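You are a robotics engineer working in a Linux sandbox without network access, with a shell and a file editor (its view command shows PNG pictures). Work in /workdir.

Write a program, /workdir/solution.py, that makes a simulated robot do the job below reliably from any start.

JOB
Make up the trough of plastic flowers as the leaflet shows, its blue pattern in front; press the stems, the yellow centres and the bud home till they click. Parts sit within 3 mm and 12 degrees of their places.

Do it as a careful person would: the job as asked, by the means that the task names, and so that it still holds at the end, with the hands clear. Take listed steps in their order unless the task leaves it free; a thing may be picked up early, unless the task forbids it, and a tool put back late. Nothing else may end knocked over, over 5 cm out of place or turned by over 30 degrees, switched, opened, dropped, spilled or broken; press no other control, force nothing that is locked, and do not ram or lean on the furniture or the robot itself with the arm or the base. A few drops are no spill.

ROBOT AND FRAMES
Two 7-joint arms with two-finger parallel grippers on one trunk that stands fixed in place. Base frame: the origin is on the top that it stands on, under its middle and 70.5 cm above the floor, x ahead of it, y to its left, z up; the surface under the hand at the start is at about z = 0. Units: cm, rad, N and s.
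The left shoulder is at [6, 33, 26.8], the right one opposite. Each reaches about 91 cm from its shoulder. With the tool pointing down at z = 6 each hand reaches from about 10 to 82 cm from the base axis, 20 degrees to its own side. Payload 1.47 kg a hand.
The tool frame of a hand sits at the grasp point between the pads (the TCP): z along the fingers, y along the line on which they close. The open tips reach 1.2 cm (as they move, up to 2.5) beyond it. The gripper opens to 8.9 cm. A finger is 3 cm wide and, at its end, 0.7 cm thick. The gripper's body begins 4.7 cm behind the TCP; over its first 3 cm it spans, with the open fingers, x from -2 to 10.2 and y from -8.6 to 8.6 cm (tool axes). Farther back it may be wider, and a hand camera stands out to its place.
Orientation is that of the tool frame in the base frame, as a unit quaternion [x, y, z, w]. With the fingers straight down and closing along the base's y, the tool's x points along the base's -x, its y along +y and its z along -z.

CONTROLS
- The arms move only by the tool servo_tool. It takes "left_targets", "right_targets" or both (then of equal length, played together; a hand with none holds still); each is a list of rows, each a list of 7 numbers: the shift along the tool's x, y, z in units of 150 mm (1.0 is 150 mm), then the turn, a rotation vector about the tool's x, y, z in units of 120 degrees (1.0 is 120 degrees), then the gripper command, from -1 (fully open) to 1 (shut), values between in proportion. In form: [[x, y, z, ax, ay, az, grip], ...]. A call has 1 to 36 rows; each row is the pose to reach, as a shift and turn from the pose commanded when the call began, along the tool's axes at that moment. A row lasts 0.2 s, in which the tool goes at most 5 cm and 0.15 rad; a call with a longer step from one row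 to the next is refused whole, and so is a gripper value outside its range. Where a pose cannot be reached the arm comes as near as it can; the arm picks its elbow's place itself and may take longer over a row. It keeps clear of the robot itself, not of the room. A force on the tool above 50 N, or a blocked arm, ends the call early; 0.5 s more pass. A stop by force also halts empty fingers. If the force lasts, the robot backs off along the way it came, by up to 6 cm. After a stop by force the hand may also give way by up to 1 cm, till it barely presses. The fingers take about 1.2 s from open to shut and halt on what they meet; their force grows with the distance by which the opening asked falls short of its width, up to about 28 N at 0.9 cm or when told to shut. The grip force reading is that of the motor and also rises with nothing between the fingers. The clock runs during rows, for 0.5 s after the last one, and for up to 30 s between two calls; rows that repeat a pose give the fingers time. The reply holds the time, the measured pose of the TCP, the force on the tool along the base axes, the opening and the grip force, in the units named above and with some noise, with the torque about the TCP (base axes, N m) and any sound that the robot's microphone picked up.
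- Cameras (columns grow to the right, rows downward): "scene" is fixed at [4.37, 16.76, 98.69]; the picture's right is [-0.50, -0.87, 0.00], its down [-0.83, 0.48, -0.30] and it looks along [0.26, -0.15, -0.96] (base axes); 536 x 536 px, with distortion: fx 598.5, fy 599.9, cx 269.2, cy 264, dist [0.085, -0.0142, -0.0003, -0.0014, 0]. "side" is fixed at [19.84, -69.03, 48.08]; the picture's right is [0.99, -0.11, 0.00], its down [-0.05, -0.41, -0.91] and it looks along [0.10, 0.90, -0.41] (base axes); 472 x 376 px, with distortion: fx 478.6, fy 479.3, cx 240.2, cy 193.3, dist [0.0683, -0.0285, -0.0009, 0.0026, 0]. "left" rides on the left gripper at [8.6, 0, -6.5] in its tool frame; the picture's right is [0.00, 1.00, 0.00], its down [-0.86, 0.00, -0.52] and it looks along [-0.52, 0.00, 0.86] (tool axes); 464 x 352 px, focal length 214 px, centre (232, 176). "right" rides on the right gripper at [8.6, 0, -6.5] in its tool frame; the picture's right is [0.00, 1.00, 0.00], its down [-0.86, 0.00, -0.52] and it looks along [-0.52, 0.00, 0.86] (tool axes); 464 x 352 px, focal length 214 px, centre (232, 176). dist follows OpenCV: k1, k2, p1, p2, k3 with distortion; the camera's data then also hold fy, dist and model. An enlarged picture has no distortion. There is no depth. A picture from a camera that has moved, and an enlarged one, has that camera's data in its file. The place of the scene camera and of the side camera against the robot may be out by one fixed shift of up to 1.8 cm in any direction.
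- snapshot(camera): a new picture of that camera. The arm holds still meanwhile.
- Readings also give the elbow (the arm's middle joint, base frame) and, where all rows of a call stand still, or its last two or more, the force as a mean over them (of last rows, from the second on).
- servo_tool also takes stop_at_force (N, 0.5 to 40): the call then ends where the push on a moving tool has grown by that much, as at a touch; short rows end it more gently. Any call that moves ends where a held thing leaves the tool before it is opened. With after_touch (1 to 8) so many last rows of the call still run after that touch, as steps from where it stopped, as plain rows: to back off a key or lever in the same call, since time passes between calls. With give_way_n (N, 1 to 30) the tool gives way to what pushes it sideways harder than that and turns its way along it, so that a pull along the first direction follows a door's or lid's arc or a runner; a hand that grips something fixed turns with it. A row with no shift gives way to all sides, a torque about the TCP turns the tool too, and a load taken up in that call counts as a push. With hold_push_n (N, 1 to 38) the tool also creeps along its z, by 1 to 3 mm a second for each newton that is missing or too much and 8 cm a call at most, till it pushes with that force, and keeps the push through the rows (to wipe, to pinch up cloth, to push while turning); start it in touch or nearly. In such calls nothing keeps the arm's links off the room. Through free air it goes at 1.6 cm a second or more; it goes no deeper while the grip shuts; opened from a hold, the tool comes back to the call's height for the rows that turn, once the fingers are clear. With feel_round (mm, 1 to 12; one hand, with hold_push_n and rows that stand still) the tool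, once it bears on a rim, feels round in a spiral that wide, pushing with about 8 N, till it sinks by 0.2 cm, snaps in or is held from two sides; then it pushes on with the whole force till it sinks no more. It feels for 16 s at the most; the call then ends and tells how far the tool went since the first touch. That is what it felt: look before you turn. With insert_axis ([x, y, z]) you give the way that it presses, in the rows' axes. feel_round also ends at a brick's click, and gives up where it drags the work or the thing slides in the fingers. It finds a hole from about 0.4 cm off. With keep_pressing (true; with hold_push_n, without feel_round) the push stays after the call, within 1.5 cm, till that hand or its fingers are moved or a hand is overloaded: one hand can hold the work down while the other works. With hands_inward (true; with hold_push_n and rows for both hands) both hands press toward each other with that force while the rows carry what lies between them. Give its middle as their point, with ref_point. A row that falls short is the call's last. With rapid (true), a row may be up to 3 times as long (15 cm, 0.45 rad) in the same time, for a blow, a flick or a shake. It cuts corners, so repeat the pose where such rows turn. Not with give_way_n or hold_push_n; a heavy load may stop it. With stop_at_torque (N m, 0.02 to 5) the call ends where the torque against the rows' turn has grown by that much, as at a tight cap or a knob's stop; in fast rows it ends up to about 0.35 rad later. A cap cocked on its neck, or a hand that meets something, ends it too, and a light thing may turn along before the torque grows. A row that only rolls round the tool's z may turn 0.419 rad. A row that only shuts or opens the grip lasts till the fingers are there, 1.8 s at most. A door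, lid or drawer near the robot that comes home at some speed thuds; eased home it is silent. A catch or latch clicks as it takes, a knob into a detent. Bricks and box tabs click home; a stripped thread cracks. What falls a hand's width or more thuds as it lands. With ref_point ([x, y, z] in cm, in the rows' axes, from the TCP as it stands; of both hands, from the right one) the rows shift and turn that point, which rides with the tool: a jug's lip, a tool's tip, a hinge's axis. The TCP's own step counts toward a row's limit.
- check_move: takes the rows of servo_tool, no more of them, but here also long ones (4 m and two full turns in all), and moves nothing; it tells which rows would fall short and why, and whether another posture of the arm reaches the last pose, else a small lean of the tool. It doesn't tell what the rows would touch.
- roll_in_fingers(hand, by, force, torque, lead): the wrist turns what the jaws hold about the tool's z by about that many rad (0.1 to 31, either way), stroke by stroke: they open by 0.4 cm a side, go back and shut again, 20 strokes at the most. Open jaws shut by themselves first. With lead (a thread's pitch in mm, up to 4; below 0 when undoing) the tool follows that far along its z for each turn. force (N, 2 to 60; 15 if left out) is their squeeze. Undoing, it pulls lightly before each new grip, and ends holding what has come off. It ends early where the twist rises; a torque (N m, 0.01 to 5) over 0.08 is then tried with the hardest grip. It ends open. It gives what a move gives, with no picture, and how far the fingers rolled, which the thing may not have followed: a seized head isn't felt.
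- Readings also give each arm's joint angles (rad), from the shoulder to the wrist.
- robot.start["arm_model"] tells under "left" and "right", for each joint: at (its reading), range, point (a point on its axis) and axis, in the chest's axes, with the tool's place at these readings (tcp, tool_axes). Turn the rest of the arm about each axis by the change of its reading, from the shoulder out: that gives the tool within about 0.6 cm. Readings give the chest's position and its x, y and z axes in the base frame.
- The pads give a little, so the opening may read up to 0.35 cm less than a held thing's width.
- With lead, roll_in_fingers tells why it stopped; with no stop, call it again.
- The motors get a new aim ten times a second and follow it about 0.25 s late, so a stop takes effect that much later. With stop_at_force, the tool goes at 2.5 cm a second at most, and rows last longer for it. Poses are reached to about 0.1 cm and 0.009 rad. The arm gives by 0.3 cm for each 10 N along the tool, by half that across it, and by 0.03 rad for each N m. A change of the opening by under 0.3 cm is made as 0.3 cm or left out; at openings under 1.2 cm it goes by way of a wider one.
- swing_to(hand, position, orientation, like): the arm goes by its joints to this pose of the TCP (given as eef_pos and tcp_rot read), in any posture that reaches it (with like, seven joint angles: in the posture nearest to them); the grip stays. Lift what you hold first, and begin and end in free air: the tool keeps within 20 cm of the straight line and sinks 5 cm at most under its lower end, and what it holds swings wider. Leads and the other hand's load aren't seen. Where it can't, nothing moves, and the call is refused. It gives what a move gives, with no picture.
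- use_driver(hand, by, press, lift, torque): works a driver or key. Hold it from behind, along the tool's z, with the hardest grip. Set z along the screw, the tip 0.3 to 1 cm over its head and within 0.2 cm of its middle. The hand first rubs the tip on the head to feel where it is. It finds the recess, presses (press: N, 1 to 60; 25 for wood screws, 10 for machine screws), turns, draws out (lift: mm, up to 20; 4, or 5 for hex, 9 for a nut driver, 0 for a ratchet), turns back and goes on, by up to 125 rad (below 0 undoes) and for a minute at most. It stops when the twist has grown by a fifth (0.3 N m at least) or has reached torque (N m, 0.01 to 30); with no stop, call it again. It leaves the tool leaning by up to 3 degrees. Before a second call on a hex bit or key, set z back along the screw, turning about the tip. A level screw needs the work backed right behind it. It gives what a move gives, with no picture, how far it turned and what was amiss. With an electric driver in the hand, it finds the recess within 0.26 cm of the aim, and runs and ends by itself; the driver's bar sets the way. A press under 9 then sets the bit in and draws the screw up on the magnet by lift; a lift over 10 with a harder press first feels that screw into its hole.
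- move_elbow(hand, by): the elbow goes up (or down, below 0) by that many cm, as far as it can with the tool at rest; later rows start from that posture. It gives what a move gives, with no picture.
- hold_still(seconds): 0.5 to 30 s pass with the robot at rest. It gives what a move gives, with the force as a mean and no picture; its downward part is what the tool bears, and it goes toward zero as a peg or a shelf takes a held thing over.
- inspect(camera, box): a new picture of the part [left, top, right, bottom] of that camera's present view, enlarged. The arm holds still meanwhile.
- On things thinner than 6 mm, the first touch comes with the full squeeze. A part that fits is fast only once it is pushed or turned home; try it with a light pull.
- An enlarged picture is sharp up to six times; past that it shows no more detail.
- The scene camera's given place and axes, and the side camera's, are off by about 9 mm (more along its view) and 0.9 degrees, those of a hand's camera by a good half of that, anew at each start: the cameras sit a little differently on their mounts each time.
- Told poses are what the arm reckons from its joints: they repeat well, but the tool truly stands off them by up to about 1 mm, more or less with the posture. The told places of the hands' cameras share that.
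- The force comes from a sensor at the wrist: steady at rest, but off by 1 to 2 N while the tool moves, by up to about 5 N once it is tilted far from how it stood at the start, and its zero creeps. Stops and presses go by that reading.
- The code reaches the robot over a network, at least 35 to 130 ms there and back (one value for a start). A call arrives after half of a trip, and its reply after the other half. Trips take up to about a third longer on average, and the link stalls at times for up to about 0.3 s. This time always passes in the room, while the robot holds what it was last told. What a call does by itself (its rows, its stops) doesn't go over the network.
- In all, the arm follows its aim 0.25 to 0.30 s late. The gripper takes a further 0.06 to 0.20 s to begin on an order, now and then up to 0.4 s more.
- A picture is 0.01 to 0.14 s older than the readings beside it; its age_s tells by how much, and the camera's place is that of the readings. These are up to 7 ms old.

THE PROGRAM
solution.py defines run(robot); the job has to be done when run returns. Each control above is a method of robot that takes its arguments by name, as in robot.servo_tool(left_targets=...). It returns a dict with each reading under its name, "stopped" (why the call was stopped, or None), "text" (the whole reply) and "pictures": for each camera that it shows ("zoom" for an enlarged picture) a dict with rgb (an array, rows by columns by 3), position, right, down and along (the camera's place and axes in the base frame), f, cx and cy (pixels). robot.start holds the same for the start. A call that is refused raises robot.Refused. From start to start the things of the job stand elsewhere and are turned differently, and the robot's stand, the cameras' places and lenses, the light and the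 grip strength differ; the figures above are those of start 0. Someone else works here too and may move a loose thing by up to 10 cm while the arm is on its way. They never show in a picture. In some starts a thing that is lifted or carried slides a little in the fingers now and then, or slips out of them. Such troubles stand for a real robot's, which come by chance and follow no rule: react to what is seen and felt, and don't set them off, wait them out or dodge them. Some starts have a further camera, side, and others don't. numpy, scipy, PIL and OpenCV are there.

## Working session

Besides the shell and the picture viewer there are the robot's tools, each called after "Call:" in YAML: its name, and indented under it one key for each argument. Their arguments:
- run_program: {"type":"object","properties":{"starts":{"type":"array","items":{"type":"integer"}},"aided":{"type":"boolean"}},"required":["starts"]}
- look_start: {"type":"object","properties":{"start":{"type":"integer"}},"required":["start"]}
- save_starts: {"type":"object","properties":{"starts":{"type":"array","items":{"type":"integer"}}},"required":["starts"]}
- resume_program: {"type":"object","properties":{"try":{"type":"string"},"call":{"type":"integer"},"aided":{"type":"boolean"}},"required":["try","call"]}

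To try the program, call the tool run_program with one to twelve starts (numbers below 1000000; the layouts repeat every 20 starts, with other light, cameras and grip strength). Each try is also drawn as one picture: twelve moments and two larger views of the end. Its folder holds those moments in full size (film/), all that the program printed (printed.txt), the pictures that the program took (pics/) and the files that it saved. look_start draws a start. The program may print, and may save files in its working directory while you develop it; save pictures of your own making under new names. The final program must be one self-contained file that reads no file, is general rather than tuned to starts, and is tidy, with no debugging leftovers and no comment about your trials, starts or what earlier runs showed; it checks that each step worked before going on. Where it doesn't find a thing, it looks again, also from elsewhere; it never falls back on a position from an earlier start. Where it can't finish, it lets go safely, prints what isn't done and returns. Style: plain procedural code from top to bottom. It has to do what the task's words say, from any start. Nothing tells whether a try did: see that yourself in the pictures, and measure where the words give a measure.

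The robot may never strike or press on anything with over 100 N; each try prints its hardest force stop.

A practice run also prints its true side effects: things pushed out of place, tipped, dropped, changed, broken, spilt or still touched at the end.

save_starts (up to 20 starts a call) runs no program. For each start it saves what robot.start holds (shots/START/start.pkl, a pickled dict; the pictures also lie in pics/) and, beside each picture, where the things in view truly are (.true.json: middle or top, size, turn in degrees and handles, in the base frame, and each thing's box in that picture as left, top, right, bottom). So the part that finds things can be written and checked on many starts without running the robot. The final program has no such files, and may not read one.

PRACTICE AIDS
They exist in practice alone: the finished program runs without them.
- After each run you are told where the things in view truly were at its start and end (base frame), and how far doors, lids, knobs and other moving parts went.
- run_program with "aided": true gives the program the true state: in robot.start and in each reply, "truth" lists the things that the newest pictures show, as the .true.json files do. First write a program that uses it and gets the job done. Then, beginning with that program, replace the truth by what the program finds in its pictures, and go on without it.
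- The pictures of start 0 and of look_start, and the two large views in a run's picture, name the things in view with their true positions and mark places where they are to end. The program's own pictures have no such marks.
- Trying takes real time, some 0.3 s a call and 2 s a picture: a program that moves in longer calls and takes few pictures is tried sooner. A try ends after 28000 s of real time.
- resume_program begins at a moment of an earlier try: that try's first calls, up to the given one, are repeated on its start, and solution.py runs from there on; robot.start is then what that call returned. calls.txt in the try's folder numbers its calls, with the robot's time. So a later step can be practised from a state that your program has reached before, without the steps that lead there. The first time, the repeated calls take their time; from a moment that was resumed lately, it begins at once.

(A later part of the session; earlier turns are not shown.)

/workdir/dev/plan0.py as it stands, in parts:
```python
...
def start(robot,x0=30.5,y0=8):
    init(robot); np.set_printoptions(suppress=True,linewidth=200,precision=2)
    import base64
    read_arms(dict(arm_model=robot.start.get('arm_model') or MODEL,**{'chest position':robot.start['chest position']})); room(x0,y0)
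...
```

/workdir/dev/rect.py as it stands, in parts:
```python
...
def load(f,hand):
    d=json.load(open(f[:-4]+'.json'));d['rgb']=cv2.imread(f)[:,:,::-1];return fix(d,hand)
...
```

```bash
cd /workdir; cat src/70_handle.py src/80_job.py
```

```text
# ---------------------------------------------------------------- close looks

def the_trough():
    return next(thing for thing in THINGS if thing['kind'] == 'trough')


def seated(hole=None):
    """What has been put in or over this hole, from the stem up; or over any hole."""
    return sorted((thing for thing in THINGS if 'hole' in thing and hole in (None, thing['hole'])), key=lambda thing: thing['pose'][2, 3])


def move_things(things, old, new):
    step = new @ inv(old)
    for thing in things:
        thing['pose'] = step @ thing['pose']


def vantages(hand, points, colour, ignored):
    """Two shifts of the hand from which its camera sees the points well and from different sides."""
    start, load = tool(hand), ARMS[hand]['load']
    around, middle = surroundings(hand, all_but()), points.mean(0)
    across = unit(start[:3, 1] * [1, 1, 0])
    shifts = np.array([a * across + b * np.cross(across, UP) + c * UP for a, b, c in product(range(-9, 10, 3), range(-12, 13, 4), (0, 3, 7))])
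    shifts = shifts[hand_room([shifted(start, by) for by in shifts], carried_balls(hand), around, 1.5) > 1.2]
    things = [thing for thing in all_but(*ignored) if np.linalg.norm(middle_of(thing) - middle) < 28]
    others, twins = points_of(things), points_of([thing for thing in things if thing['colour'] == colour])
    held = np.zeros((0, 3)) if load is None else carry(start @ load['grasp'], SHAPES[load['kind']]['cloud'])
    scores, sights = [], []
    for by in shifts:
        view = view_from(hand, shifted(start, by))
        lens = eye(view)[:3, 3]
        seen = in_sight(view, points, np.vstack([others, held + by, lens + 0.4 * (twins - lens)])) & within(view, pixels(view, points)[0], 25)
        scores.append(seen.mean() - 0.012 * abs(np.linalg.norm(middle - lens) - 13) - 0.006 * np.linalg.norm(by))
        sights.append(unit(middle - lens))
    pairs = sorted(combinations(np.argsort(scores)[-60:], 2),
                   key=lambda pair: -sum(scores[k] for k in pair) - 1.2 * min(np.linalg.norm(sights[pair[0]] - sights[pair[1]]), 0.55))
    free = cache(lambda k: can_glide(hand, [shifted(start, shifts[k])], around))
    return next(([shifts[k] for k in pair] for pair in pairs if all(map(free, pair))), [np.zeros(3)])


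def look_round(hand, points, colour, ignored=(), margin=1.2, watched=None):
    """Enlarged views of the points from two sides; the hand comes back to where it was."""
    start, views = tool(hand), []
    watched = points if watched is None else watched
    for by in vantages(hand, watched[::len(watched) // 60 + 1], colour, ignored):
        if views and not can_glide(hand, [shifted(start, by)], surroundings(hand, all_but())):
            glide(hand, start, pace=2)
        glide(hand, shifted(start, by), pace=2)
        check_grip(hand)
        views.append(look(hand, points, margin))
    glide(hand, start, pace=2)
    return views


def examine(hand, thing):
    """Measure a part closely where it was last seen, and make sure that it is still there."""
    kind, colour, form = thing['kind'], thing['colour'], SHAPES[thing['kind']]
    points = points_of([thing])[:-1]
    points = points[points[:, 2] > ground(points) - 0.1]
    views, others = without(look_round(hand, points, colour, [thing]), colour, thing)
    if 'hole' in thing or kind in RODS and tilt(thing['pose']) < 20:
        pose, share = fit(form, colour, thing['pose'], views, others, doubt=(0.3, 0.3, 0.2, 2, 2, 15), reaches=(0.5, 0.3, 0.2, 0.12, 0.08))
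    else:
        pose, share = settled(kind, colour, thing['pose'], views, others)
        if share < 0.85 or kind == 'centre':
            pose, share = max((pose, share), identify([kind], colour, middle_of(thing), views, others)[1:], key=lambda result: result[1])
    note('examine', thing, pose, share, views)
    if share < 0.6:
        forget(thing)
        raise Trouble(f'the {colour} {kind} is not where it was')
    thing['pose'] = pose


def measure_holes(hand, hole):
    """Bring the trough's pose up to date from the rings round its empty holes, above all this one."""
    trough = the_trough()
    guess, empty = trough['pose'], [k for k in range(len(HOLES)) if not seated(k)]
    ring = level_grid(carry(guess, HOLES[hole])[:2], (1.1, 1.1), 0.55, guess[2, 3] + SOIL + 0.4).reshape(-1, 3)
    views = look_round(hand, carry(guess, HOLES[empty]), None, margin=2.8, watched=ring)
    seen = [(view, k, spot) for view in views for k, spot in ring_spots(view, guess) if k in empty]
    if hole not in [k for _, k, _ in seen]:
        raise Trouble('the hole in the trough was not found')

    def misses(x):
        pose = nudged(guess, np.r_[x[:3], 0, 0, x[3]])
        gaps = [(pixels(view, carry(pose, HOLES[k]))[0] - spot) / view['f'] * (1500 if k == hole else 400) for view, k, spot in seen]
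        return np.r_[np.ravel(gaps), x / [2, 2, 0.1, 0.02]]

    solved = least_squares(misses, np.zeros(4), loss='soft_l1')
    note('holes', trough, nudged(guess, np.r_[solved.x[:3], 0, 0, solved.x[3]]), abs(solved.fun).max(), views)
    move_things([trough, *seated()], guess, nudged(guess, np.r_[solved.x[:3], 0, 0, solved.x[3]]))


def measure_pin(hand, hole):
    """Bring the pose of this hole's stem, and of what is on it, up to date from the pin at its top."""
    stem = seated(hole)[0]
    form = SHAPES[stem['kind']]
    top = frame(form['height'] * UP)
    pin = carry(stem['pose'] @ top, np.linspace(0, -2, 12)[:, None] * UP)
    views, others = without(look_round(hand, pin, 'green', [stem], margin=2.2), 'green', stem)
    pose, share = fit(form, 'green', stem['pose'], views, others, doubt=(0.3, 0.3, 0.15, 0.2, 0.2, 0.01), pivot=top,
                      reaches=(0.5, 0.3, 0.2, 0.12, 0.08))
    note('pin', stem, pose, share, views)
    if share < 0.4:
        raise Trouble('the top of the stem was not found')
    move_things(seated(hole), stem['pose'] @ top, frame((pose @ top)[:3, 3], stem['pose'][:3, :3]))


def measure_grasp(hand):
    """See how the part sits in the fingers now. The grip squashes a soft part a little; any may have slid down or swivelled."""
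    check_grip(hand)
    load = ARMS[hand]['load']
    kind, colour, taken = load['kind'], load['colour'], load['taken']
    rod, down = kind in RODS, -tool(hand)[2, :3] * [1, 0, 1]
    ratios = [1] * (kind != 'leaf') + [np.clip(opening(hand) / load['width'], 0.7, 1)] * (kind in SOFT)
    forms = [dict(SHAPES[kind], points=carry(inv(taken) @ frame(axes=np.diag([1, ratio, 1])) @ taken, SHAPES[kind]['points'])) for ratio in ratios]
    pivot = inv(taken) @ frame(carry(taken, GRIPS[kind][0] * UP)) @ turned('y', np.degrees(np.arctan2(down[0], down[2])))

    def seen(guesses, doubt):
        view = look(hand, np.vstack([carry(tool(hand) @ guess, forms[0]['points']) for guess in guesses]))
        views = [in_tool(blind_to(view, [thing for thing in all_but() if thing['colour'] == colour]))]
        results = [(*fit(form, colour, guess, views, doubt=doubt, pivot=pivot), views, form) for guess in guesses for form in forms]
        if len(results) == 2: note('squash', ratios, [round(r[1], 2) for r in results])
        return max(results, key=lambda result: result[1])

    grasp, share, views, form = seen([taken], (0.03, 0.03 if kind in CLICKING else 0.1, 0.1, 0.5, 3, 3 if rod else 8))
    note('grasp', dict(load, pose=load['grasp']), grasp, share, views, form)
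    if share < (0.93 if rod else 0.7):
        slides = product(np.arange(0, 6, 0.7), [0]) if rod else product((0, 0.5, 1.0, 1.6), (0, -20, 20, -45, 45))
        pose, found, views, form = seen([taken @ pivot @ frame(drop * UP) @ turned('y', swivel) @ inv(pivot) for drop, swivel in slides],
                                        (0.1, 0.03 if rod else 0.1, 0.3, 0.5, 4 if rod else 15, 8))
        if found > max(share + (0.06 if rod else 0.15), 0.55):
            note('grasp', dict(load, pose=load['grasp']), pose, found, views, form)
            grasp, share, load['taken'] = pose, found, pose
    if share < 0.25:
        raise Trouble(f'the {colour} {kind} is not in the fingers as it should be')
    load['grasp'] = grasp if share > 0.5 else taken


# ---------------------------------------------------------------- picking up and putting in place

def rise_clear(hand):
    """Go straight up till the hand and what it holds are in the clear."""
    rises = np.arange(0, 21.)
    room = hand_room([shifted(tool(hand), rise * UP) for rise in rises], carried_balls(hand), surroundings(hand, all_but()), IN_THE_CLEAR)
    rise = rises[room.argmax()]
    if rise:
        slide(hand, min(rise, 2) * UP, pace=0.5, stop_at_force=15)
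    if rise > 2:
        slide(hand, (rise - 2) * UP, pace=1.0)


def pick_up(thing, goal):
    """Take the part in a hold that suits the goal, or else one that suits a free spot; returns the plan."""
    plan = choose_plan(thing, goal)
    for looks in range(4):
        hand, hold, (pose, *way) = plan['hand'], plan['hold'], plan['way']
        if looks and apart(tool(hand), way[-1])[1] < 35 and can_glide(hand, way[-1:], surroundings(hand, all_but()), 0.6):
            break
        go_to(hand, [*way[::-1], pose], hold['open'])
        examine(hand, thing)
        plan = choose_plan(thing, goal, hand)
    else:
        raise Trouble(f"no hold for the {thing['kind']} could be settled on")
    ARMS[hand]['gap'] = hold['open']
    glide(hand, way[-1], pace=2, rest=2)
    for stop, pace in [(stop, 0.5) for stop in way[:-1]] + [(shifted(pose, UP), 0.5), (pose, 0.2)]:
        if glide(hand, stop, pace=pace, stop_at_force=5)['stopped'] and apart(tool(hand), pose)[0] > 0.25:
            forget(thing)
            raise Trouble(f"the fingers met something on their way to the {thing['kind']}")
    set_gap(hand, 0 if thing['kind'] in CLICKING else hold['width'] - 0.55)
    if not gripping(hand) and ARMS[hand]['gap']:
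        set_gap(hand, ARMS[hand]['gap'] - 0.35)
    grasp = centred(thing['kind'], inv(tool(hand)) @ thing['pose'])[0]
    note('grip', hand, plan, thing)
    thing.pop('hole', None)
    thing.update(grasp=grasp, taken=grasp, width=hold['width'], open=hold['open'])
    ARMS[hand]['load'] = thing
    for stop in way:
        glide(hand, stop, pace=0.5, stop_at_force=15)
    measure_grasp(hand)
    rise_clear(hand)
    return plan


def carry_over(hand, options):
    """Bring what the hand holds to hang over the best of these stances, and return that stance."""
    load, around = ARMS[hand]['load'], surroundings(hand, all_but())
    way = best_stance(hand, load, options, around, {})[1]
    if not way:
        raise Trouble(f"the {load['kind']} cannot be brought to its place in this hold")
    poses = [shifted(way[0], rise * UP) for rise in np.arange(0, way[1][2, 3] - way[0][2, 3] + 1.1)]
    go_to(hand, [poses[hand_room(poses, carried_balls(hand), around, IN_THE_CLEAR).argmax()], *way])
    return way[0]


def let_go(hand):
    """Open as far as there is room for, up to the opening that went round the part."""
    load, around = ARMS[hand]['load'], surroundings(hand, all_but())
    gaps = np.linspace(load['open'], load['width'] + LET_GO, 4)
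    load['pose'] = tool(hand) @ load['grasp']
    set_gap(hand, next((gap for gap in gaps if hand_room([tool(hand)], hand_balls(gap), around)[0] > 0.2), gaps[-1]))
    ARMS[hand]['load'] = None


def put_down(hand):
    """Put what the hand holds on a free spot, upright if the hold allows."""
    load = ARMS[hand]['load']
    kind = load['kind']
    pose = carry_over(hand, resting_stances(load, free_spots(load), surroundings(hand, all_but())))
    glide(hand, shifted(pose, UP), pace=0.5, stop_at_force=4)
    glide(hand, shifted(pose, -0.1 * UP), pace=0.1, stop_at_force=2.5)
    let_go(hand)
    if tilt(load['pose']) < (45 if kind in CLICKING else 100):
        load['pose'] = resting(kind, frame(load['pose'][:3, 3]) @ turned('z', heading(load['pose'])))
    note('down', hand, load)
    rise_clear(hand)


def thread(hand, final, entry, well_on):
    """Lower the held part over its pin or into its hole, which it meets at the height entry above the final pose.

    Where it catches, it is lifted a little and tried again slightly aside; below well_on it finds its own way.
    """
    along = unit(np.cross(final[:3, 1], UP))
    height = entry + 0.5
    for a, b in ((0, 0), (1, 0), (-1, 0), (0, 1), (0, -1), (1, 1), (-1, -1), (1, -1), (-1, 1), (2, 0), (-2, 0), (0, 2), (0, -2)):
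        aim = shifted(final, (0.14 if height > entry else 0.07) * (a * along + b * np.cross(along, UP)))
        glide(hand, shifted(aim, height * UP), pace=0.5, stop_at_force=5, rest=2)
        for depth, pace in ((max(height - 1.3, -0.1), 0.1), (-0.1, 0.25)):
            if tool(hand)[2, 3] - final[2, 3] > depth + 0.1 and glide(hand, shifted(aim, depth * UP), pace=pace, stop_at_force=3)['stopped']:
                break
        left = tool(hand)[2, 3] - final[2, 3]
        note('thread', hand, (a, b), left, entry, aim)
        if left < 0.35 or max(left, height - 0.5) < well_on:
            return
        height = left + 0.5
        slide(hand, 0.5 * UP)
    raise Trouble('the part does not go on')


def push_home(hand, limit, clicks):
    """Push straight down in short steps, against the arm's sideways give, till there is a click."""
    start, before, steps = tool(hand), force(hand)[2], 0
    while NOW['clicks'] == clicks and force(hand)[2] - before < limit and start[2, 3] - tool(hand)[2, 3] < 1.0 and steps < 16:
        slide(hand, (start - tool(hand))[:3, 3] * [0.8, 0.8, 0] - 0.28 * UP)
        steps += 1
    note('push', hand, start, before, steps, NOW['clicks'] > clicks)
    end = tool(hand)[2, 3]
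    for _ in range(3):
        if force(hand)[2] - before > 4:
            slide(hand, (start - tool(hand))[:3, 3] * [1, 1, 0] + 0.055 * (force(hand)[2] - before) * UP)
    return NOW['clicks'] > clicks


def press(thing):
    """Press a stem, a centre or the bud home with the shut finger tips."""
    head = frame(-SHAPES['centre']['height'] * UP)
    top = frame(carry(thing['pose'], SHAPES[thing['kind']]['height'] * UP)) @ head
    hold = dict(kind='centre', grasp=frame(tip_reach(0) * UP) @ inv(downward(0)) @ head, width=0.3, open=0.3)
    plans = []
    for hand in HANDS:
        around = surroundings(hand, all_but(thing), parked=True)
        cost, way = best_stance(hand, hold, taking_stances(hold, top, around), around, {})
        plans.append((cost + 4 * is_parked(hand), hand, way))
    _, hand, way = min(plans, key=lambda plan: plan[0])
    if not way:
        raise Trouble(f"no hand can get on top of the {thing['kind']}")
    pose = way[0]
    go_to(hand, [shifted(pose, 3 * UP), pose], 0)
    clicks = NOW['clicks']
    glide(hand, shifted(pose, 0.7 * UP), pace=0.5, stop_at_force=3)
    glide(hand, shifted(pose, -1.0 * UP), pace=0.15, stop_at_force=3)
    clicked = push_home(hand, 38, clicks)
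    slide(hand, 4 * UP, pace=1.0)
    return hand, clicked


# ---------------------------------------------------------------- the job

FLOWERS = ((0, 'short', 'red'), (2, 'medium', 'orange'), (1, 'long', 'pink'))
LEAFLET = ([(stem, 'green', hole) for hole, stem, _ in FLOWERS]
           + [(kind, 'green', hole) for kind in ('leaf', 'calyx') for hole, _, _ in FLOWERS]
           + [(kind, colour, hole) for kind in ('large', 'small') for hole, _, colour in FLOWERS]
           + [('centre', 'yellow', hole) for hole, _, _ in FLOWERS] + [('bud', 'green', 3)])
STACK = dict(calyx=0, large=1.16, small=1.76, centre=2.36)
FOOT_DEPTH = 2.5


def seat(kind, hole):
    """The pose in which a part is to end, and how far above that it first meets its hole or pin."""
    trough = the_trough()['pose']
    if kind in RODS:
        return trough @ frame(HOLES[hole] - FOOT_DEPTH * UP), FOOT_DEPTH
    stem = seated(hole)[0]
    length = SHAPES[stem['kind']]['height']
    height = COLLAR if kind == 'leaf' else length - PIN + STACK[kind]
    return frame(carry(stem['pose'], height * UP)) @ turned('z', heading(trough) + 60 * (kind == 'leaf')), length - height


def put_on(hand, hole):
    """Put what the hand holds in its seat and let go; returns whether it has clicked."""
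    load = ARMS[hand]['load']
    kind, drop = load['kind'], GRIPS[load['kind']][4] + 0.3
    carry_over(hand, seating_stances(load, seat(kind, hole)[0], surroundings(hand, all_but()), drop))
    (measure_holes if kind in RODS else measure_pin)(hand, hole)
    measure_grasp(hand)
    goal, entry = seat(kind, hole)
    options = [(cost + apart(pose, tool(hand))[1] / 3, pose) for cost, pose in seating_stances(load, goal, surroundings(hand, all_but()), drop)
               if apart(pose, tool(hand))[1] < 25]
    if not options:
        raise Trouble(f'the {kind} has turned in the fingers')
    final = min(options, key=lambda option: option[0])[1]
    raised = (final @ load['grasp'])[2, 3] - goal[2, 3]
    glide(hand, shifted(final, max(tool(hand)[2, 3] - final[2, 3], entry - raised + 1.2) * UP), pace=1.0)
    clicks = NOW['clicks']
    thread(hand, final, entry - raised, entry - raised - (PIN + 0.9 if kind == 'leaf' else 1.0))
    if kind in CLICKING and raised < 0.1:
        push_home(hand, 21, clicks)
    let_go(hand)
    load.update(hole=hole, pose=goal, clicked=NOW['clicks'] > clicks)
    rise_clear(hand)


def fetch(kind, colour, hole):
    """Get such a part into a hold that suits its seat; returns the hand."""
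    loose = [thing for thing in THINGS if (thing['kind'], thing['colour']) == (kind, colour) and 'hole' not in thing]
    if not loose:
        raise Trouble(f'no {colour} {kind} is in sight')
    thing = min(loose, key=lambda thing: tilt(thing['pose']))
    for _ in range(4):
        plan = pick_up(thing, seat(kind, hole)[0])
        if plan['goal'] is not None:
            return plan['hand']
        put_down(plan['hand'])
    raise Trouble(f'the {colour} {kind} could not be got into a hold that suits its place')


def fit_part(kind, colour, hole):
    """Do one line of the leaflet."""
    hand = next((hand for hand in HANDS if ARMS[hand]['load'] is not None), None) or fetch(kind, colour, hole)
    thing = ARMS[hand]['load']
    put_on(hand, hole)
    if kind in CLICKING and not thing['clicked']:
        hand, thing['clicked'] = press(thing)
    if kind not in ('small', 'bud'):
        examine(hand, thing)
    else:
        note('examine', thing, thing['pose'], 0, look_round(hand, points_of([thing])[:-1], None, [thing]))
    note('seat', thing, seat(kind, hole)[0])


def take_stock():
    """Look over the whole bench anew: drop what is no longer where it was, and search for what is missing."""
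    views = []
    for hand, other in (('right', 'left'), ('left', 'right')):
        park(other)
        if ARMS[hand]['load'] is None:
            set_gap(hand, WIDEST)
        for x, y in go_to_lookouts(hand):
            glide(hand, lookout(hand, x, y))
            views.append(look(hand, half_of_bench(hand, x), 0))
    for thing in all_but():
        if 'hole' not in thing and thing['kind'] not in TOPS:
            blind, others = without(views, thing['colour'], thing)
            share = fit(SHAPES[thing['kind']], thing['colour'], thing['pose'], blind, others, doubt=(0.1, 0.1, 0.1, 3, 3, 3), reaches=(0.3, 0.2))[1]
            if share < 0.45:
                note('gone', thing['kind'], thing['colour'], share)
                forget(thing)
    known = len(THINGS)
    find_rods(views)
    find_parts(views)
    note('found', [(thing['kind'], thing['colour'], middle_of(thing), round(tilt(thing['pose']))) for thing in THINGS[known:]], missing())


def recover():
    for hand in HANDS:
        if ARMS[hand]['load'] is not None and not gripping(hand):
            forget(ARMS[hand]['load'])
            ARMS[hand]['load'] = None
        rise_clear(hand)
        if ARMS[hand]['load'] is not None and ARMS[hand]['load']['kind'] not in RODS:
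            put_down(hand)
    take_stock()
```

```bash
cd /workdir; cat dev/mock.py dev/log.py dev/t11.py dev/mkx.sh dev/dryplan.py
```

```text
"""Kinematic stand-in with a flat-colour renderer, for dry runs: mock.py start [seed]"""
import sys,pickle,runpy,numpy as np,os,glob,json,cv2,time
from scipy.spatial.transform import Rotation as Rot
os.chdir('/workdir')
G=runpy.run_path(os.environ.get('SOL','solution.py'))['run'].__globals__
for k in 'frame turned shifted inv carry unit tilt heading SHAPES LENS postures tip_reach pads brick lathe HOLES hand_balls apart PIN wrapped'.split(): globals()[k]=G[k]
N=int(sys.argv[1]);rng=np.random.default_rng(int(sys.argv[2]) if len(sys.argv)>2 else N)
st=pickle.load(open(f'shots/{N}/start.pkl','rb'))
T={}
for f in glob.glob(f'shots/{N}/pics/*.true.json'):
    for t in json.load(open(f))['things']: T[(t['name'],tuple(t['centre']))]=t
T=list(T.values());c=[t for t in T if t['name']=='long green stem'][0]['centre'];B=frame([c[0]-13.5,c[1]+2.5,0])
RGB=dict(green=(70,135,60),red=(190,45,45),pink=(215,100,160),orange=(225,120,40),yellow=(225,195,50),white=(215,215,210),wood=(175,152,112),dark=(40,42,40),black=(20,20,20),line=(130,125,105),ring=(78,76,68),table=(48,56,52))
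def ground(P):
    q=carry(inv(B),P);return np.where((abs(q[...,0]-3)<14.5)&(abs(q[...,1])<27),.8,0)
def rest(kind,pose):
    P=carry(pose,SHAPES[kind]['cloud']);return shifted(pose,[0,0,(ground(P)-P[:,2]).max()])
W=[]
def add(kind,colour,pose): W.append(dict(kind=kind,colour=colour,pose=pose));return W[-1]
add('rack','wood',B@frame([13.5,0,.8]))
for k,y in(('medium',7.5),('short',2.5),('long',-2.5),('bud',-7.5)): add(k,'green',B@frame([13.5,y,.8]))
for t in T:
    n=t['name'];kind=[k for k in('trough','leaf','calyx','large','small','centre','stem') if k in n][0]
    if kind=='stem': continue
    col=[k for k in('red','pink','orange','yellow','white') if k in n] or ['green']
    s=-1 if t['centre'][0]<B[0,3] else 1
    R=turned('y',s*t['tilt'])@turned('z',t['yaw']) if kind!='centre' else turned('z',t['yaw'])@turned('y',90)
    if kind=='leaf' and t['tilt']: R=turned('z',t['yaw'])@turned('x',t['tilt'])
    w=add(kind,col[0],rest(kind,frame(t['centre'])@R@frame(-SHAPES[kind]['middle'])))
    if kind=='trough': TR=w
EXTRA=pickle.load(open('dev/extra.pkl','rb')).get(N,[]) if os.path.exists('dev/extra.pkl') else []
for P in EXTRA: add('centre','yellow',P)
while sum(w['kind']=='centre' for w in W)<3:
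    p=np.r_[B[:2,3]+rng.uniform([-16,-15],[-7,18]),1]
    pts=np.vstack([carry(w['pose'],SHAPES[w['kind']]['cloud']) for w in W])
    if np.linalg.norm(pts[:,:2]-p[:2],axis=1).min()>2 and np.hypot(p[0]-6,p[1]-33)>10 and p[0]>11 and abs(p[0]-B[0,3]+11.5)>1.2: add('centre','yellow',rest('centre',frame(p)@turned('z',rng.uniform(0,360))@turned('y',90)@frame([0,0,-1])))
def tris(pieces,size=9):
    t=np.vstack([p[f] for p,f in pieces]);out=[]
    while len(t):
        l=np.linalg.norm(t-np.roll(t,1,1),axis=2);k=l.argmax(1);ar=np.linalg.norm(np.cross(t[:,1]-t[:,0],t[:,2]-t[:,0]),axis=1);big=(l.max(1)>size)
        out.append(t[~big&(ar>1e-5)]);t=t[big&(ar>1e-3)];k=k[big&(ar>1e-3)];i=np.arange(len(t));a,b,c=t[i,k],t[i,k-1],t[i,k-2];m=(a+b)/2
        t=np.r_[np.stack([a,m,c],1),np.stack([m,b,c],1)]
    return np.vstack(out)
MESH={k:[(tris(v['pieces'],2.5),None,0)] for k,v in SHAPES.items() if k not in('trough','board')}
MESH['rack']=[(tris(brick(2,9.5,0,3),2),None,-1)]
tt=tris(SHAPES['trough']['pieces'],2);soil=abs(tt[:,:,2]-6.2).max(1)<.01
MESH['trough']=[(tt[~soil],None,-.5),(tt[soil],'wood',-1.2)]+[(tris(lathe([(a,0),(b,0)]))+h,c,.2) for h in HOLES for a,b,c in((.01,.52,'black'),(.52,.62,'line'),(.62,.8,'ring'))]
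MESH['bud'].append((tris(lathe([(0.8, 15.93), (0.98, 16.64), (0.81, 17.62), (0.19, 18.54), (0.01, 18.54)])),'white',0))
MOUNT={h:frame(rng.normal(0,.35,3),Rot.from_rotvec(rng.normal(0,.005,3)).as_matrix()) for h in('left','right')}
class Mock:
    Refused=type('Refused',(Exception,),{})
    def __init__(s):
        s.start=st;s.r={k:v for k,v in st.items() if k not in('pictures','arm_model')};s.held={'left':None,'right':None};s.pics=0;s.calls=0
        s.P={h:frame(st[h+'_eef_pos'],Rot.from_quat(st[h+'_tcp_rot']).as_matrix()) for h in s.held};s.cmd=dict(s.P);s.gap={h:8.87 for h in s.held};s.F={h:0 for h in s.held};s.warned=set()
    def reply(s,stopped=None,text=''):
        s.calls+=1;r=dict(s.r,stopped=stopped,text=text)
        for h,P in s.P.items():
            r[h+'_eef_pos']=list(P[:3,3].round(2));r[h+'_tcp_rot']=list(Rot.from_matrix(P[:3,:3]).as_quat().round(3));r[h+'_finger_gap']=s.gap[h];r[h+'_contact_force']=[0,0,s.F[h]];r[h+'_grasp_force']=20. if s.held[h] else 0.1
        return r
    def warn(s,t):
        if t[:30] not in s.warned: s.warned.add(t[:30]);print('   MOCK',round(s.r['time']),t)
    def put(s,h,P,like):
        Q=postures(h,P,960)
        if not len(Q): s.warn(f'UNREACHABLE {h} {P[:3,3]}');return
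        q=Q[np.argmin(((Q-like)**2).sum(1))];s.r[h+'_joint angles']=list(q);s.P[h]=P
        if abs(q-like).max()>.7: s.warn(f'JUMP {h} {P[:3,3]}')
        if s.held[h]: s.held[h]['pose']=P@s.held[h]['g']
    def swing_to(s,hand,position,orientation,like=None):
        s.cmd[hand]=frame(position,Rot.from_quat(orientation).as_matrix());s.put(hand,s.cmd[hand],np.array(like));s.r['time']+=3
        w=s.held[hand]
        if w and rng.random()<float(os.environ.get('SLIP',0)):
            s.held[hand]=None;s.gap[hand]=.1;R=[turned('z',0),turned('x',180)][rng.random()<float(os.environ.get('FLIP',0))] if w['kind'] in('leaf','calyx','large','small') else turned('y',90)
            while 1:
                w['pose']=rest(w['kind'],frame(np.r_[B[:2,3]+rng.uniform([-14,-22],[14,22]),1])@turned('z',rng.uniform(0,360))@R@frame(-SHAPES[w['kind']]['middle']))
                if G['cKDTree'](s.pts(w)[:,:2]).query(carry(w['pose'],SHAPES[w['kind']]['cloud'])[:,:2])[0].min()>.3: break
            print('   MOCK slip',w['kind'],w['pose'][:3,3],round(tilt(w['pose'])))
        return s.reply()
    def pts(s,*but): return np.vstack([carry(w['pose'],SHAPES[w['kind']]['cloud']) for w in W if not any(w is b for b in but)])
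    def floor(s,w,pose):
        """height of the origin at which w comes to rest straight below, and what it sits on"""
        k=w['kind'];o=pose[:3,3]
        if tilt(pose)<8:
            if k in('short','medium','long','bud'):
                for hole in carry(TR['pose'],HOLES):
                    if np.linalg.norm(hole[:2]-o[:2])<.2: return hole[2]-2.5+(0 if w.get('snapped') else .14),'hole'
            for u in W:
                if u['kind'] in('short','medium','long') and u is not w and tilt(u['pose'])<8 and k!='trough':
                    d=np.linalg.norm(u['pose'][:2,3]-o[:2]);top=u['pose'][2,3]+SHAPES[u['kind']]['height']
                    if d<.14 or (d<.4 and o[2]<top-.3):
                        if k=='leaf': return u['pose'][2,3]+4.06,u
                        return top-PIN+dict(calyx=0,large=1.16,small=1.76,centre=2.36 if w.get('snapped') else 2.5)[k],u
                    if d<.9 and o[2]>top-.3: return top,'pin top'
        return rest(k,pose)[2,3],None
    def depth(s,h,P):
        w=s.held[h]
        if w: pose=P@w['g'];return s.floor(w,pose)[0]-pose[2,3],w
        if s.gap[h]<.3:
            tip=carry(P,[0,0,tip_reach(0)])
            for u in W:
                if u['kind'] in('short','medium','long','bud','centre') and tilt(u['pose'])<8 and np.linalg.norm(u['pose'][:2,3]-tip[:2])<.8 and 0<u['pose'][2,3]+SHAPES[u['kind']]['height']-tip[2]<4 and not(u['kind']!='centre' and any(v['kind']=='centre' and np.linalg.norm(v['pose'][:2,3]-tip[:2])<.8 for v in W)): return u['pose'][2,3]+SHAPES[u['kind']]['height']-tip[2],u
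        return -1,None
    def servo_tool(s,left_targets=None,right_targets=None,stop_at_force=None,**kw):
        stopped=None;text=''
        for h,rows in(('left',left_targets),('right',right_targets)):
            if rows is None: continue
            assert 1<=len(rows)<=36
            P0=s.cmd[h];last=np.zeros(7);F0=s.F[h]
            for row in map(np.array,rows):
                assert np.linalg.norm((row-last)[:3])*15<=5.001 and np.linalg.norm((row-last)[3:6])*2.0944<=0.15 and abs(row[6])<=1;last=row
                P=s.cmd[h]=P0@frame(row[:3]*15,Rot.from_rotvec(row[3:6]*2.0944).as_matrix());s.r['time']+=.2
                d,w=s.depth(h,P)
                if d*13>float(os.environ.get('SNAP',20)) and not w.get('snapped') and s.floor(w,w['pose'])[1] is not None and w['kind'] in('short','medium','long','bud','centre'):
                    w['snapped']=True;text='heard: snap'
                    if not s.held[h]: w['pose']=shifted(w['pose'],[0,0,-.14])
                    d,w=s.depth(h,P)
                s.F[h]=max(d,0)*13;s.put(h,shifted(P,[0,0,max(d,0)]),np.array(s.r[h+'_joint angles']))
                if stop_at_force and s.F[h]-F0>stop_at_force: stopped='the force';break
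            want=min((1-row[6])*4.45,8.87);w=s.held[h]
            if w and want>s.gap[h]+.05:
                s.held[h]=None;z,on=s.floor(w,w['pose']);fall=w['pose'][2,3]-z;w['pose']=shifted(w['pose'],[0,0,-fall]);s.F[h]=0;s.cmd[h]=s.P[h]
                if on is None and (tilt(w['pose'])<100 and w['kind'] in('leaf','calyx','large','small') or tilt(w['pose'])<36): w['pose']=rest(w['kind'],frame(w['pose'][:3,3])@turned('z',heading(w['pose'])))
                if fall>3.2 or on=='pin top': s.warn(f"DROP {w['kind']} {fall:.1f} {on if not isinstance(on,dict) else ''}")
                w=None
            if not w:
                for u in W:
                    q=carry(inv(s.P[h])@u['pose'],SHAPES[u['kind']]['cloud']);tip=tip_reach(want)
                    q=q[(abs(q[:,0])<1.45)&(q[:,2]<tip-.1)&(q[:,2]>tip-4)&(abs(q[:,1])<s.gap[h]/2+.1)]
                    if len(q)>3 and np.ptp(q[:,1])>want and want<s.gap[h]:
                        u['g']=shifted(inv(s.P[h])@u['pose'],[0,-(q[:,1].max()+q[:,1].min())/2,0]);s.held[h]=u;u['pose']=s.P[h]@u['g'];want=np.ptp(q[:,1]);break
                s.gap[h]=want
            b=hand_balls(s.gap[h]);p=carry(s.P[h],b[:,:3]);room=min((G['cKDTree'](s.pts(s.held[h])).query(p)[0]-b[:,3]).min(),(p[:,2]-b[:,3]-ground(p)).min())
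            if room<-.08 and s.gap[h]>.3: s.warn(f'TOUCH {h} {s.P[h][:3,3]} {room:.2f}')
            s.r['time']+=.5
        return s.reply(stopped,text)
    def hold_still(s,seconds): s.r['time']+=seconds;return s.reply()
    def render(s,h,box):
        s.pics+=1;k=min(464/(box[2]-box[0]),352/(box[3]-box[1]));size=(round((box[2]-box[0])*k),round((box[3]-box[1])*k));f=213.5*k;c=(np.array([232,176])-box[:2])*k
        told=s.P[h]@LENS;E=inv(told@MOUNT[h]);im=np.full((size[1]*2,size[0]*2,3),RGB['table'],np.uint8)
        def paint(items):
            t=np.vstack([i[0] for i in items]);col=np.vstack([np.tile(RGB[i[1]],(len(i[0]),1)) for i in items]);bias=np.concatenate([np.full(len(i[0]),i[2]) for i in items])
            n=unit(np.cross(t[:,1]-t[:,0],t[:,2]-t[:,0]));col=col*(.65+.35*abs(n[:,2:]));q=carry(E,t);ok=q[:,:,2].min(1)>1;q,col,bias=q[ok],col[ok],bias[ok]
            u=(q[:,:,:2]/q[:,:,2:]*f+c)*2-.5;ok=(u.max(1)>0).all(1)&(u.min(1)<np.array(size)*2).all(1);d=np.linalg.norm(q.mean(1),axis=1)-bias
            u=np.round(np.clip(u,-1e5,1e5)*16).astype(np.int32)
            for i in np.flatnonzero(ok)[np.argsort(-d[ok])]: cv2.fillConvexPoly(im,u[i],col[i].tolist(),shift=4)
        paint([(carry(B,BT),'wood',0)])
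        paint([(carry(w['pose'],t),c_ or w['colour'],b) for w in W for t,c_,b in MESH[w['kind']]]+[(carry(s.P[h],tris(pads(s.gap[h])['pieces'],1.5)),'dark',0)])
        im=cv2.GaussianBlur(cv2.resize(im,size,interpolation=cv2.INTER_AREA).astype(np.float32),(0,0),.6)+rng.normal(0,2,(*size[::-1],3))
        im=np.clip(im,0,255).astype(np.uint8)
        if os.environ.get('PICS'): cv2.imwrite(f'/tmp/mock_{s.pics:03d}.png',im[:,:,::-1])
        return dict(rgb=im,position=told[:3,3],right=told[:3,0],down=told[:3,1],along=told[:3,2],f=f,cx=c[0],cy=c[1])
    def inspect(s,camera,box):
        assert 0<=box[0]<box[2]<=464 and 0<=box[1]<box[3]<=352,box
        return dict(pictures=dict(zoom=s.render(camera,box)))
    def snapshot(s,camera): return dict(pictures={camera:s.render(camera,[0,0,464,352]) if camera in s.P else st['pictures'][camera]})
BT=tris(SHAPES['board']['pieces'],8)
for h in MOUNT: print('   MOCK mount',h,LENS[:3,:3]@MOUNT[h][:3,3],np.degrees(Rot.from_matrix(MOUNT[h][:3,:3]).as_rotvec()))
os.makedirs(f'/tmp/mock{N}',exist_ok=True);os.chdir(f'/tmp/mock{N}');os.system('rm -f n_*');G['NOTES']=open('notes.txt','w');m=Mock();t=time.time();G['run'](m)
bad=0
for w in W:
    if w['kind'] in('rack','trough'): continue
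    z,on=m.floor(w,w['pose']);rel=inv(TR['pose'])@w['pose'];spin=wrapped(heading(rel)-60*(w['kind']=='leaf'),SHAPES[w['kind']]['period'])
    if on is None or abs(z-w['pose'][2,3])>.05 or abs(spin)>8 or (SHAPES[w['kind']]['period']==15 and not w.get('snapped')): bad+=1;print('   MOCK not home',w['kind'],w['colour'],rel[:3,3],round(spin))
print(f'MOCK start {N}: {bad} bad, robot time {m.r["time"]:.0f}, pics {m.pics}, calls {m.calls}, cpu {time.time()-t:.0f}, trough {TR["pose"][:3,3]} {heading(TR["pose"]):.0f}')

import pickle,time
LOG=[];_order=order
def order(control,**a):
    try: r=_order(control,**a)
    except Trouble as e:
        say('REFUSED',str(e)[:330],*([joints_now(a['hand']),np.array(a['like'])] if 'like' in a else []));raise
    extra=[l for l in r.get('text','').split('\n') if l and not l.startswith(('left_','right_','chest','time','left joints','right joints','heard','picture','zoom'))]
    if control=='swing_to' and (r['stopped'] or abs(joints_now(a['hand'])-a['like']).max()>0.25): say('SWING',r['stopped'],joints_now(a['hand']),np.array(a['like']))
    if control=='servo_tool' and extra and not (r['stopped'] and 'force' in r['stopped'] and 'stop_at_force' in a): say('TEXT',r['stopped'],str(extra)[:260])
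    if any(l.startswith('heard') for l in r.get('text','').split('\n')): say([l for l in r['text'].split('\n') if l.startswith('heard')])
    if control in('snapshot','inspect'):
        d=dict(list(r['pictures'].values())[0] if control=='snapshot' else r['pictures']['zoom']);d['tag']=NOW.get('tag','');d['hand']=a['camera']
        d['read']={k:v for k,v in NOW['read'].items() if k not in('pictures','text','truth','arm_model')}
        d['jpg']=cv2.imencode('.jpg',d.pop('rgb'),[1,97,cv2.IMWRITE_JPEG_SAMPLING_FACTOR,cv2.IMWRITE_JPEG_SAMPLING_FACTOR_444])[1];LOG.append(d)
    return r
def dump(): pickle.dump(LOG,open('log.pkl','wb'))
def attempt(f,*a,**k):
    try: f(*a,**k);return True
    except Trouble as e: print('FAIL',str(e)[:200])
def brief(tag,hand):
    r=NOW['read'];extra=[l for l in r['text'].split('\n') if l and not l.startswith(('left_','right_','chest','time','left joints','right joints','stopped in'))]
    print(tag,round(r['time'],1),np.array(r[hand+'_eef_pos']),'F',np.array(r[hand+'_contact_force']),'gap',round(r[hand+'_finger_gap'],2),r[hand+'_grasp_force'],(r['stopped'] or '')[:40],extra or '')
def watch(hand,P,dist,yaw,lean,up=-8.):
    R=downward(yaw,lean);a=np.radians(31.2+up);pose=shifted(R,np.array(P)-carry(R,[8.6,0,-6.5]+dist*np.array([-np.sin(a),0,np.cos(a)])))
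    if hand_room([pose],carried_balls(hand),surroundings(hand,all_but()))[0]<1: raise Trouble('no room')
    go_to(hand,[pose])
np.set_printoptions(suppress=True,linewidth=200,precision=2)
NOTES=open('notes.txt','w') if __import__('os').getcwd()!='/workdir' else None
VIEWS=[]
def say(*a): print(f"{NOW['read']['time']:.0f}",*a,file=NOTES,flush=True)
def _lean(P): return round(np.degrees(np.arctan2(P[2,0],-P[2,2])))
def _yaw(P): return round(np.degrees(np.arctan2(P[0,1],-P[1,1])))%360
def _shot(tag,views,form,pose,old):
    ims=[]
    for v in views:
        im=np.ascontiguousarray(np.clip(v['smooth'][:,:,::-1],0,255).astype(np.uint8))
        if 'blind' in v: im[::3,::3][v['blind'][::3,::3]>0]=(255,0,0)
        for u in pixels(v,carry(pose,outline(v,form,pose,160)[0]))[0]: cv2.circle(im,tuple(np.round(u*8).astype(int).tolist()),6,(255,255,255),-1,cv2.LINE_AA,3)
        cv2.putText(im,f"{NOW['read']['time']:.0f} {tag}",(3,14),0,0.5,(0,255,255),1);ims.append(im)
    for k,im in enumerate(ims): cv2.imwrite(f"n_{NOW['read']['time']:06.1f}_{tag.split()[0]}_{k}.jpg",im)
    VIEWS.append(dict(tag=tag,time=NOW['read']['time'],n=len(LOG),pose=pose,old=old,things=[{k:v for k,v in t.items()} for t in THINGS],load={h:ARMS[h]['load'] and dict(ARMS[h]['load']) for h in HANDS}))
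def note(what,*a):
    if what in('examine','pin','holes','grasp'):
        t,pose,share,views=a[:4];tag=f"{what}-{t['kind']} s{share:.2f}"
        if pose is None: say(tag);return
        m=SHAPES[t['kind']]['middle'] if what!='pin' else SHAPES[t['kind']]['height']*UP
        if what=='grasp': m=0*m
        d=carry(pose,m)-carry(t['pose'],m);r=np.degrees(Rotation.from_matrix(pose[:3,:3]@t['pose'][:3,:3].T).as_rotvec())
        say(tag,carry(pose,m),'d',d,'r',r.round(0),f"T{tilt(pose):.0f}" if what=='examine' else f"gap {opening(views[0]['hand'])}" if what=='grasp' else '');_shot(tag,views,a[4] if len(a)>4 else SHAPES[t['kind']],pose,t['pose'])
    elif what=='grip':
        h,p,t=a;say('GRIP',t['kind'],t['colour'],h,f"c{p['cost']:.0f} lean {_lean(tool(h))} yaw {_yaw(tool(h))} w{p['hold']['width']:.2f} gap {opening(h)} F{NOW['read'][h+'_grasp_force']}",force(h),'off',(tool(h)-p['way'][0])[:3,3],'seat' if p['goal'] is not None else 'stage')
    elif what=='thread':
        h,o,left,entry,aim=a;say('thread',o,f'left {left:.2f} entry {entry:.2f} lean {_lean(aim)} yaw {_yaw(aim)}','off',(tool(h)-aim)[:2,3],force(h))
    elif what=='push':
        h,s,b,n,c=a;say('push',n,c,force(h),(tool(h)-s)[:3,3])
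    elif what=='down':
        h,t=a;say('down',t['pose'][:3,3],f'lean {_lean(tool(h))} yaw {_yaw(tool(h))}',force(h))
    elif what=='seat':
        t,g=a;o=inv(g)@t['pose'];say('SEAT',t['kind'],t['hole'],o[:3,3],f"T{tilt(o):.0f} spin {wrapped(heading(o),SHAPES[t['kind']]['period']):.0f}",t.get('clicked'))
    else: say(what,*a)
def finish():
    LOG.append(dict(tag='end',arms={h:(ARMS[h]['mount'],ARMS[h].get('cast')) for h in HANDS},bench=NOW.get('bench'),views=VIEWS,things=THINGS,first=NOW.get('first')));dump()
import traceback,copy
def run(robot):
    NOW.update(robot=robot, read=robot.start, settled=True, clicks=0, whim=0., chance=np.random.default_rng(0))
    try:
        get_ready();NOW['first']=copy.deepcopy(THINGS);say('missing',missing());bad=set()
        for kind, colour, hole in LEAFLET:
            if hole in bad: continue
            for attempt in range(3):
                try:
                    NOW['whim']=4.*attempt
                    if attempt or bad: recover()
                    if not any(t['kind']==kind for t in seated(hole)): fit_part(kind, colour, hole)
                    break
                except Trouble as e: say('TROUBLE',e);print(round(NOW['read']['time']),e)
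            else:
                if kind!='leaf': break
        for h in HANDS: park(h)
    except Exception: say(traceback.format_exc()[-600:]);print(traceback.format_exc()[-200:])
    finally: finish()
#!/bin/bash
cd /workdir; cat src/*.py dev/log.py dev/$1.py > solution.py; python -m py_compile solution.py
"""plan all 19 moves on the mock's true world: dryplan.py starts..."""
exec(open('/workdir/dev/why.py').read())
for n in map(int,sys.argv[1:]):
    world(n);out=[];t0=time.time()
    for kind,colour,hole in LEAFLET:
        loose=[t for t in THINGS if (t['kind'],t['colour'])==(kind,colour) and 'hole' not in t];t=min(loose,key=lambda t:tilt(t['pose']))
        goal=seat(kind,hole)[0];txt='';t1=time.time();show=os.environ.get('ALL')
        for _ in range(4):
            try: p=choose_plan(t,goal)
            except Trouble: txt+=f"NONE{(middle_of(t)-B[:3,3]).round(0)}T{tilt(t['pose']):.0f}";show=1;break
            h=p['hold'];P=p['put'][0]@h['grasp'];rise=P[2,3]-goal[2,3]
            txt+=f"{p['hand'][0]}{p['cost']:.0f}/{lean(p['way'][0])}{'s'*(len(p['way'])>2)}>{lean(p['put'][0])}"
            show=show or p['cost']>22 or _>(kind=='centre')
            if p['goal'] is not None: txt+=f"^{rise:.1f}" if rise>.01 else '';break
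            txt+=f"T{tilt(P):.0f},"
            t['pose']=resting(kind,frame(P[:3,3])@turned('z',heading(P))) if tilt(P)<(40 if kind=='centre' else 95) else P
        if show or time.time()-t1>12: out.append(f"{kind[:3]}{hole}:{txt}({time.time()-t1:.0f}s)")
        t.update(pose=goal,hole=hole)
    print(n,f'{time.time()-t0:.0f}s',' '.join(out),flush=True)
```

```bash
cd /workdir; cat dev/t14.py; echo ------; cat dev/t13.py; echo -----; cat runs/025_start20/printed.txt | cut -c1-260 | head -60; cat dev/why.py | head -30; python -c "
import pickle;s=pickle.load(open('shots/0/start.pkl','rb'));print(s['arm_model']['left']['range'],s['arm_model']['right']['range'])"
```

```text
def run(robot):
    NOW.update(robot=robot, read=robot.start, settled=True, clicks=0, chance=np.random.default_rng(0),unknown=[],bench=frame([30.5,8,0]))
    read_arms(robot.start);rng=np.random.default_rng(5);D=[]
    for h in HANDS: slide(h,14*UP)
    glide('right',shifted(tool('right'),[-5,-28,0]))
    h='left';yaw=180;lean=0;pos=tool(h)[:3,3]
    for k in range(70):
        q=joints_now(h)
        for _ in range(200):
            p2=rng.uniform([18,-2,36],[46,36,46]);l2=rng.choice([0,0,0,15,-15,30,-30,45,-45,-60,60]);y2=yaw+rng.uniform(-170,170)*(k%3>0)
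            n=int(max(np.linalg.norm(p2-pos)/3,(abs(y2-yaw)+abs(l2-lean))/6))+1
            if n>35: continue
            path=[shifted(downward(yaw+(y2-yaw)*s,lean+(l2-lean)*s),pos+(p2-pos)*s) for s in np.linspace(0,1,n+1)[1:]]
            qq=q.copy();ok=True
            for P in path:
                G=postures(h,P,480)
                if not len(G): ok=False;break
                d=np.linalg.norm(G-qq,axis=1)
                if d.min()>0.35: ok=False;break
                qq=G[d.argmin()]
            if ok and max(apart(tool(h),P)[1] for P in path)<170: break
        split=[path] if k%2 else [path[j:j+4] for j in range(0,n,4)]
        for part in split:
            S=[inv(tool(h))@P for P in part]
            rows=[[*(s[:3,3]/15),*(Rotation.from_matrix(s[:3,:3]).as_rotvec()/np.radians(120)),-1] for s in S]
            q=joints_now(h);t=NOW['read']['time'];P0=tool(h)
            try: r=_order('servo_tool',left_targets=np.array(rows).tolist())
            except Trouble as e: print(k,e);break
            D.append(dict(k=k,q0=q,P0=P0,path=part,q1=joints_now(h),P1=tool(h),dt=r['time']-t,stopped=r['stopped'],text=r['text']))
        if apart(tool(h),path[-1])[0]>0.5 or apart(tool(h),path[-1])[1]>2: print(k,'short',apart(tool(h),path[-1]))
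        pos,yaw,lean=p2,y2,l2
    pickle.dump(D,open('D.pkl','wb'))
------
def run(robot):
    NOW.update(robot=robot, read=robot.start, settled=True, clicks=0, chance=np.random.default_rng(0))
    st=pickle.loads(bytes.fromhex('STATE'));ARMS.update(st);h='left';ARMS[h]['gap']=0
    print(joints_now(h),tool(h)[:3,3])
    def tr(q,tag):
        q=np.array(q);P=tool_at(h,q);q0=joints_now(h)
        try:
            r=_order('swing_to',hand=h,position=P[:3,3].tolist(),orientation=Rotation.from_matrix(P[:3,:3]).as_quat().tolist(),like=q.tolist());print(tag,'ok',P[:3,3],joints_now(h),abs(joints_now(h)-q).max().round(2),r['stopped'],r['time']);return True
        except Trouble as e: print(tag,'no',P[:3,3],str(e)[20:90])
    a=joints_now(h);g=np.array([0.88,-0.42,-0.06,2.03,-0.02,1.54,1.09])
    S=inv(tool(h))@tool_at(h,g)
    r=robot.check_move(left_targets=[[*(S[:3,3]/15),*(Rotation.from_matrix(S[:3,:3]).as_rotvec()/np.radians(120)),1]]);print({k:v for k,v in r.items() if k!='pictures'})
    for s in (1,.2,.4,.6,.8,.9,1): tr(a+(g-a)*s,s)
-----
exec(open('/workdir/dev/lib.py').read())
src=open('dev/mock.py').read();src=src[src.index("st=pickle.load"):src.index("def tris")].replace('ground(','ground0(')
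lean=lambda P:round(np.degrees(np.arctan2(P[2,0],-P[2,2])));yaw=lambda P:round(np.degrees(np.arctan2(P[0,1],-P[1,1])))%360
def world(n,upto=0):
    global W,B,TR
    N=n;setup(N);G=dict(globals(),N=n,rng=np.random.default_rng(N));exec(src,G);W,B,TR=G['W'],G['B'],G['TR'];THINGS[:]=W
    NOW.update(unknown=[],whim=0,chance=np.random.default_rng(0));NOW['read']=dict(NOW['read'])
    if N==15: TR['pose']=B@frame([0,0,.8])@turned('z',-90)
    for hand, place in zip(HANDS, ([22, 52, 55], [28, -38, 42])):
        ARMS[hand]['park'] = best_postures(hand, [shifted(downward(150), place)], surroundings(hand, []))[0][0]
    for hand in HANDS: NOW['read'][hand+'_joint angles']=ARMS[hand]['park']
    for kind,colour,hole in LEAFLET[:upto]:
        t=[t for t in THINGS if (t['kind'],t['colour'])==(kind,colour) and 'hole' not in t][0];t.update(pose=seat(kind,hole)[0],hole=hole)
def near(x,y): return min(W,key=lambda t:np.linalg.norm(middle_of(t)[:2]-B[:2,3]-[x,y]))
def why(t,pose=None,drop=None,mx=14):
    A={h:surroundings(h,all_but(t),parked=True) for h in HANDS};res={}
    for h in holds(t['kind']):
        for c,P in stances(h,t['pose'] if pose is None else pose,A['left'],drop):
            k=(lean(P),yaw(P))
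            if k not in res or res[k][0]>c+h['cost']: res[k]=(c+h['cost'],h,P)
    out={}
    for k in sorted(res):
        c,h,P=res[k];s=''
        for hd in HANDS:
            n=len(postures(hd,P));b=best_postures(hd,[shifted(P,6*UP),P],A[hd])[1]
            s+=f'{hd[0]}{b[0]:.0f}' if len(b) else hd[0].upper() if n else ''
        out.setdefault(k[0],[]).append(f"{k[1]}:{c:.0f}{s}{'' if approach(h,P,A['left']) is not None else '!'}")
    for k,v in out.items(): print('  lean',k,' '.join(v[:8]))
[[-3.05433, 3.05433], [-2.02458, 2.05949], [-3.05433, 3.05433], [-0.05236, 3.15905], [-3.05433, 3.05433], [-1.65806, 3.10669], [-3.05433, 3.05433]] [[-3.05433, 3.05433], [-2.02458, 2.05949], [-3.05433, 3.05433], [-0.05236, 3.15905], [-3.05433, 3.05433], [-1.65806, 3.10669], [-3.05433, 3.05433]]
```

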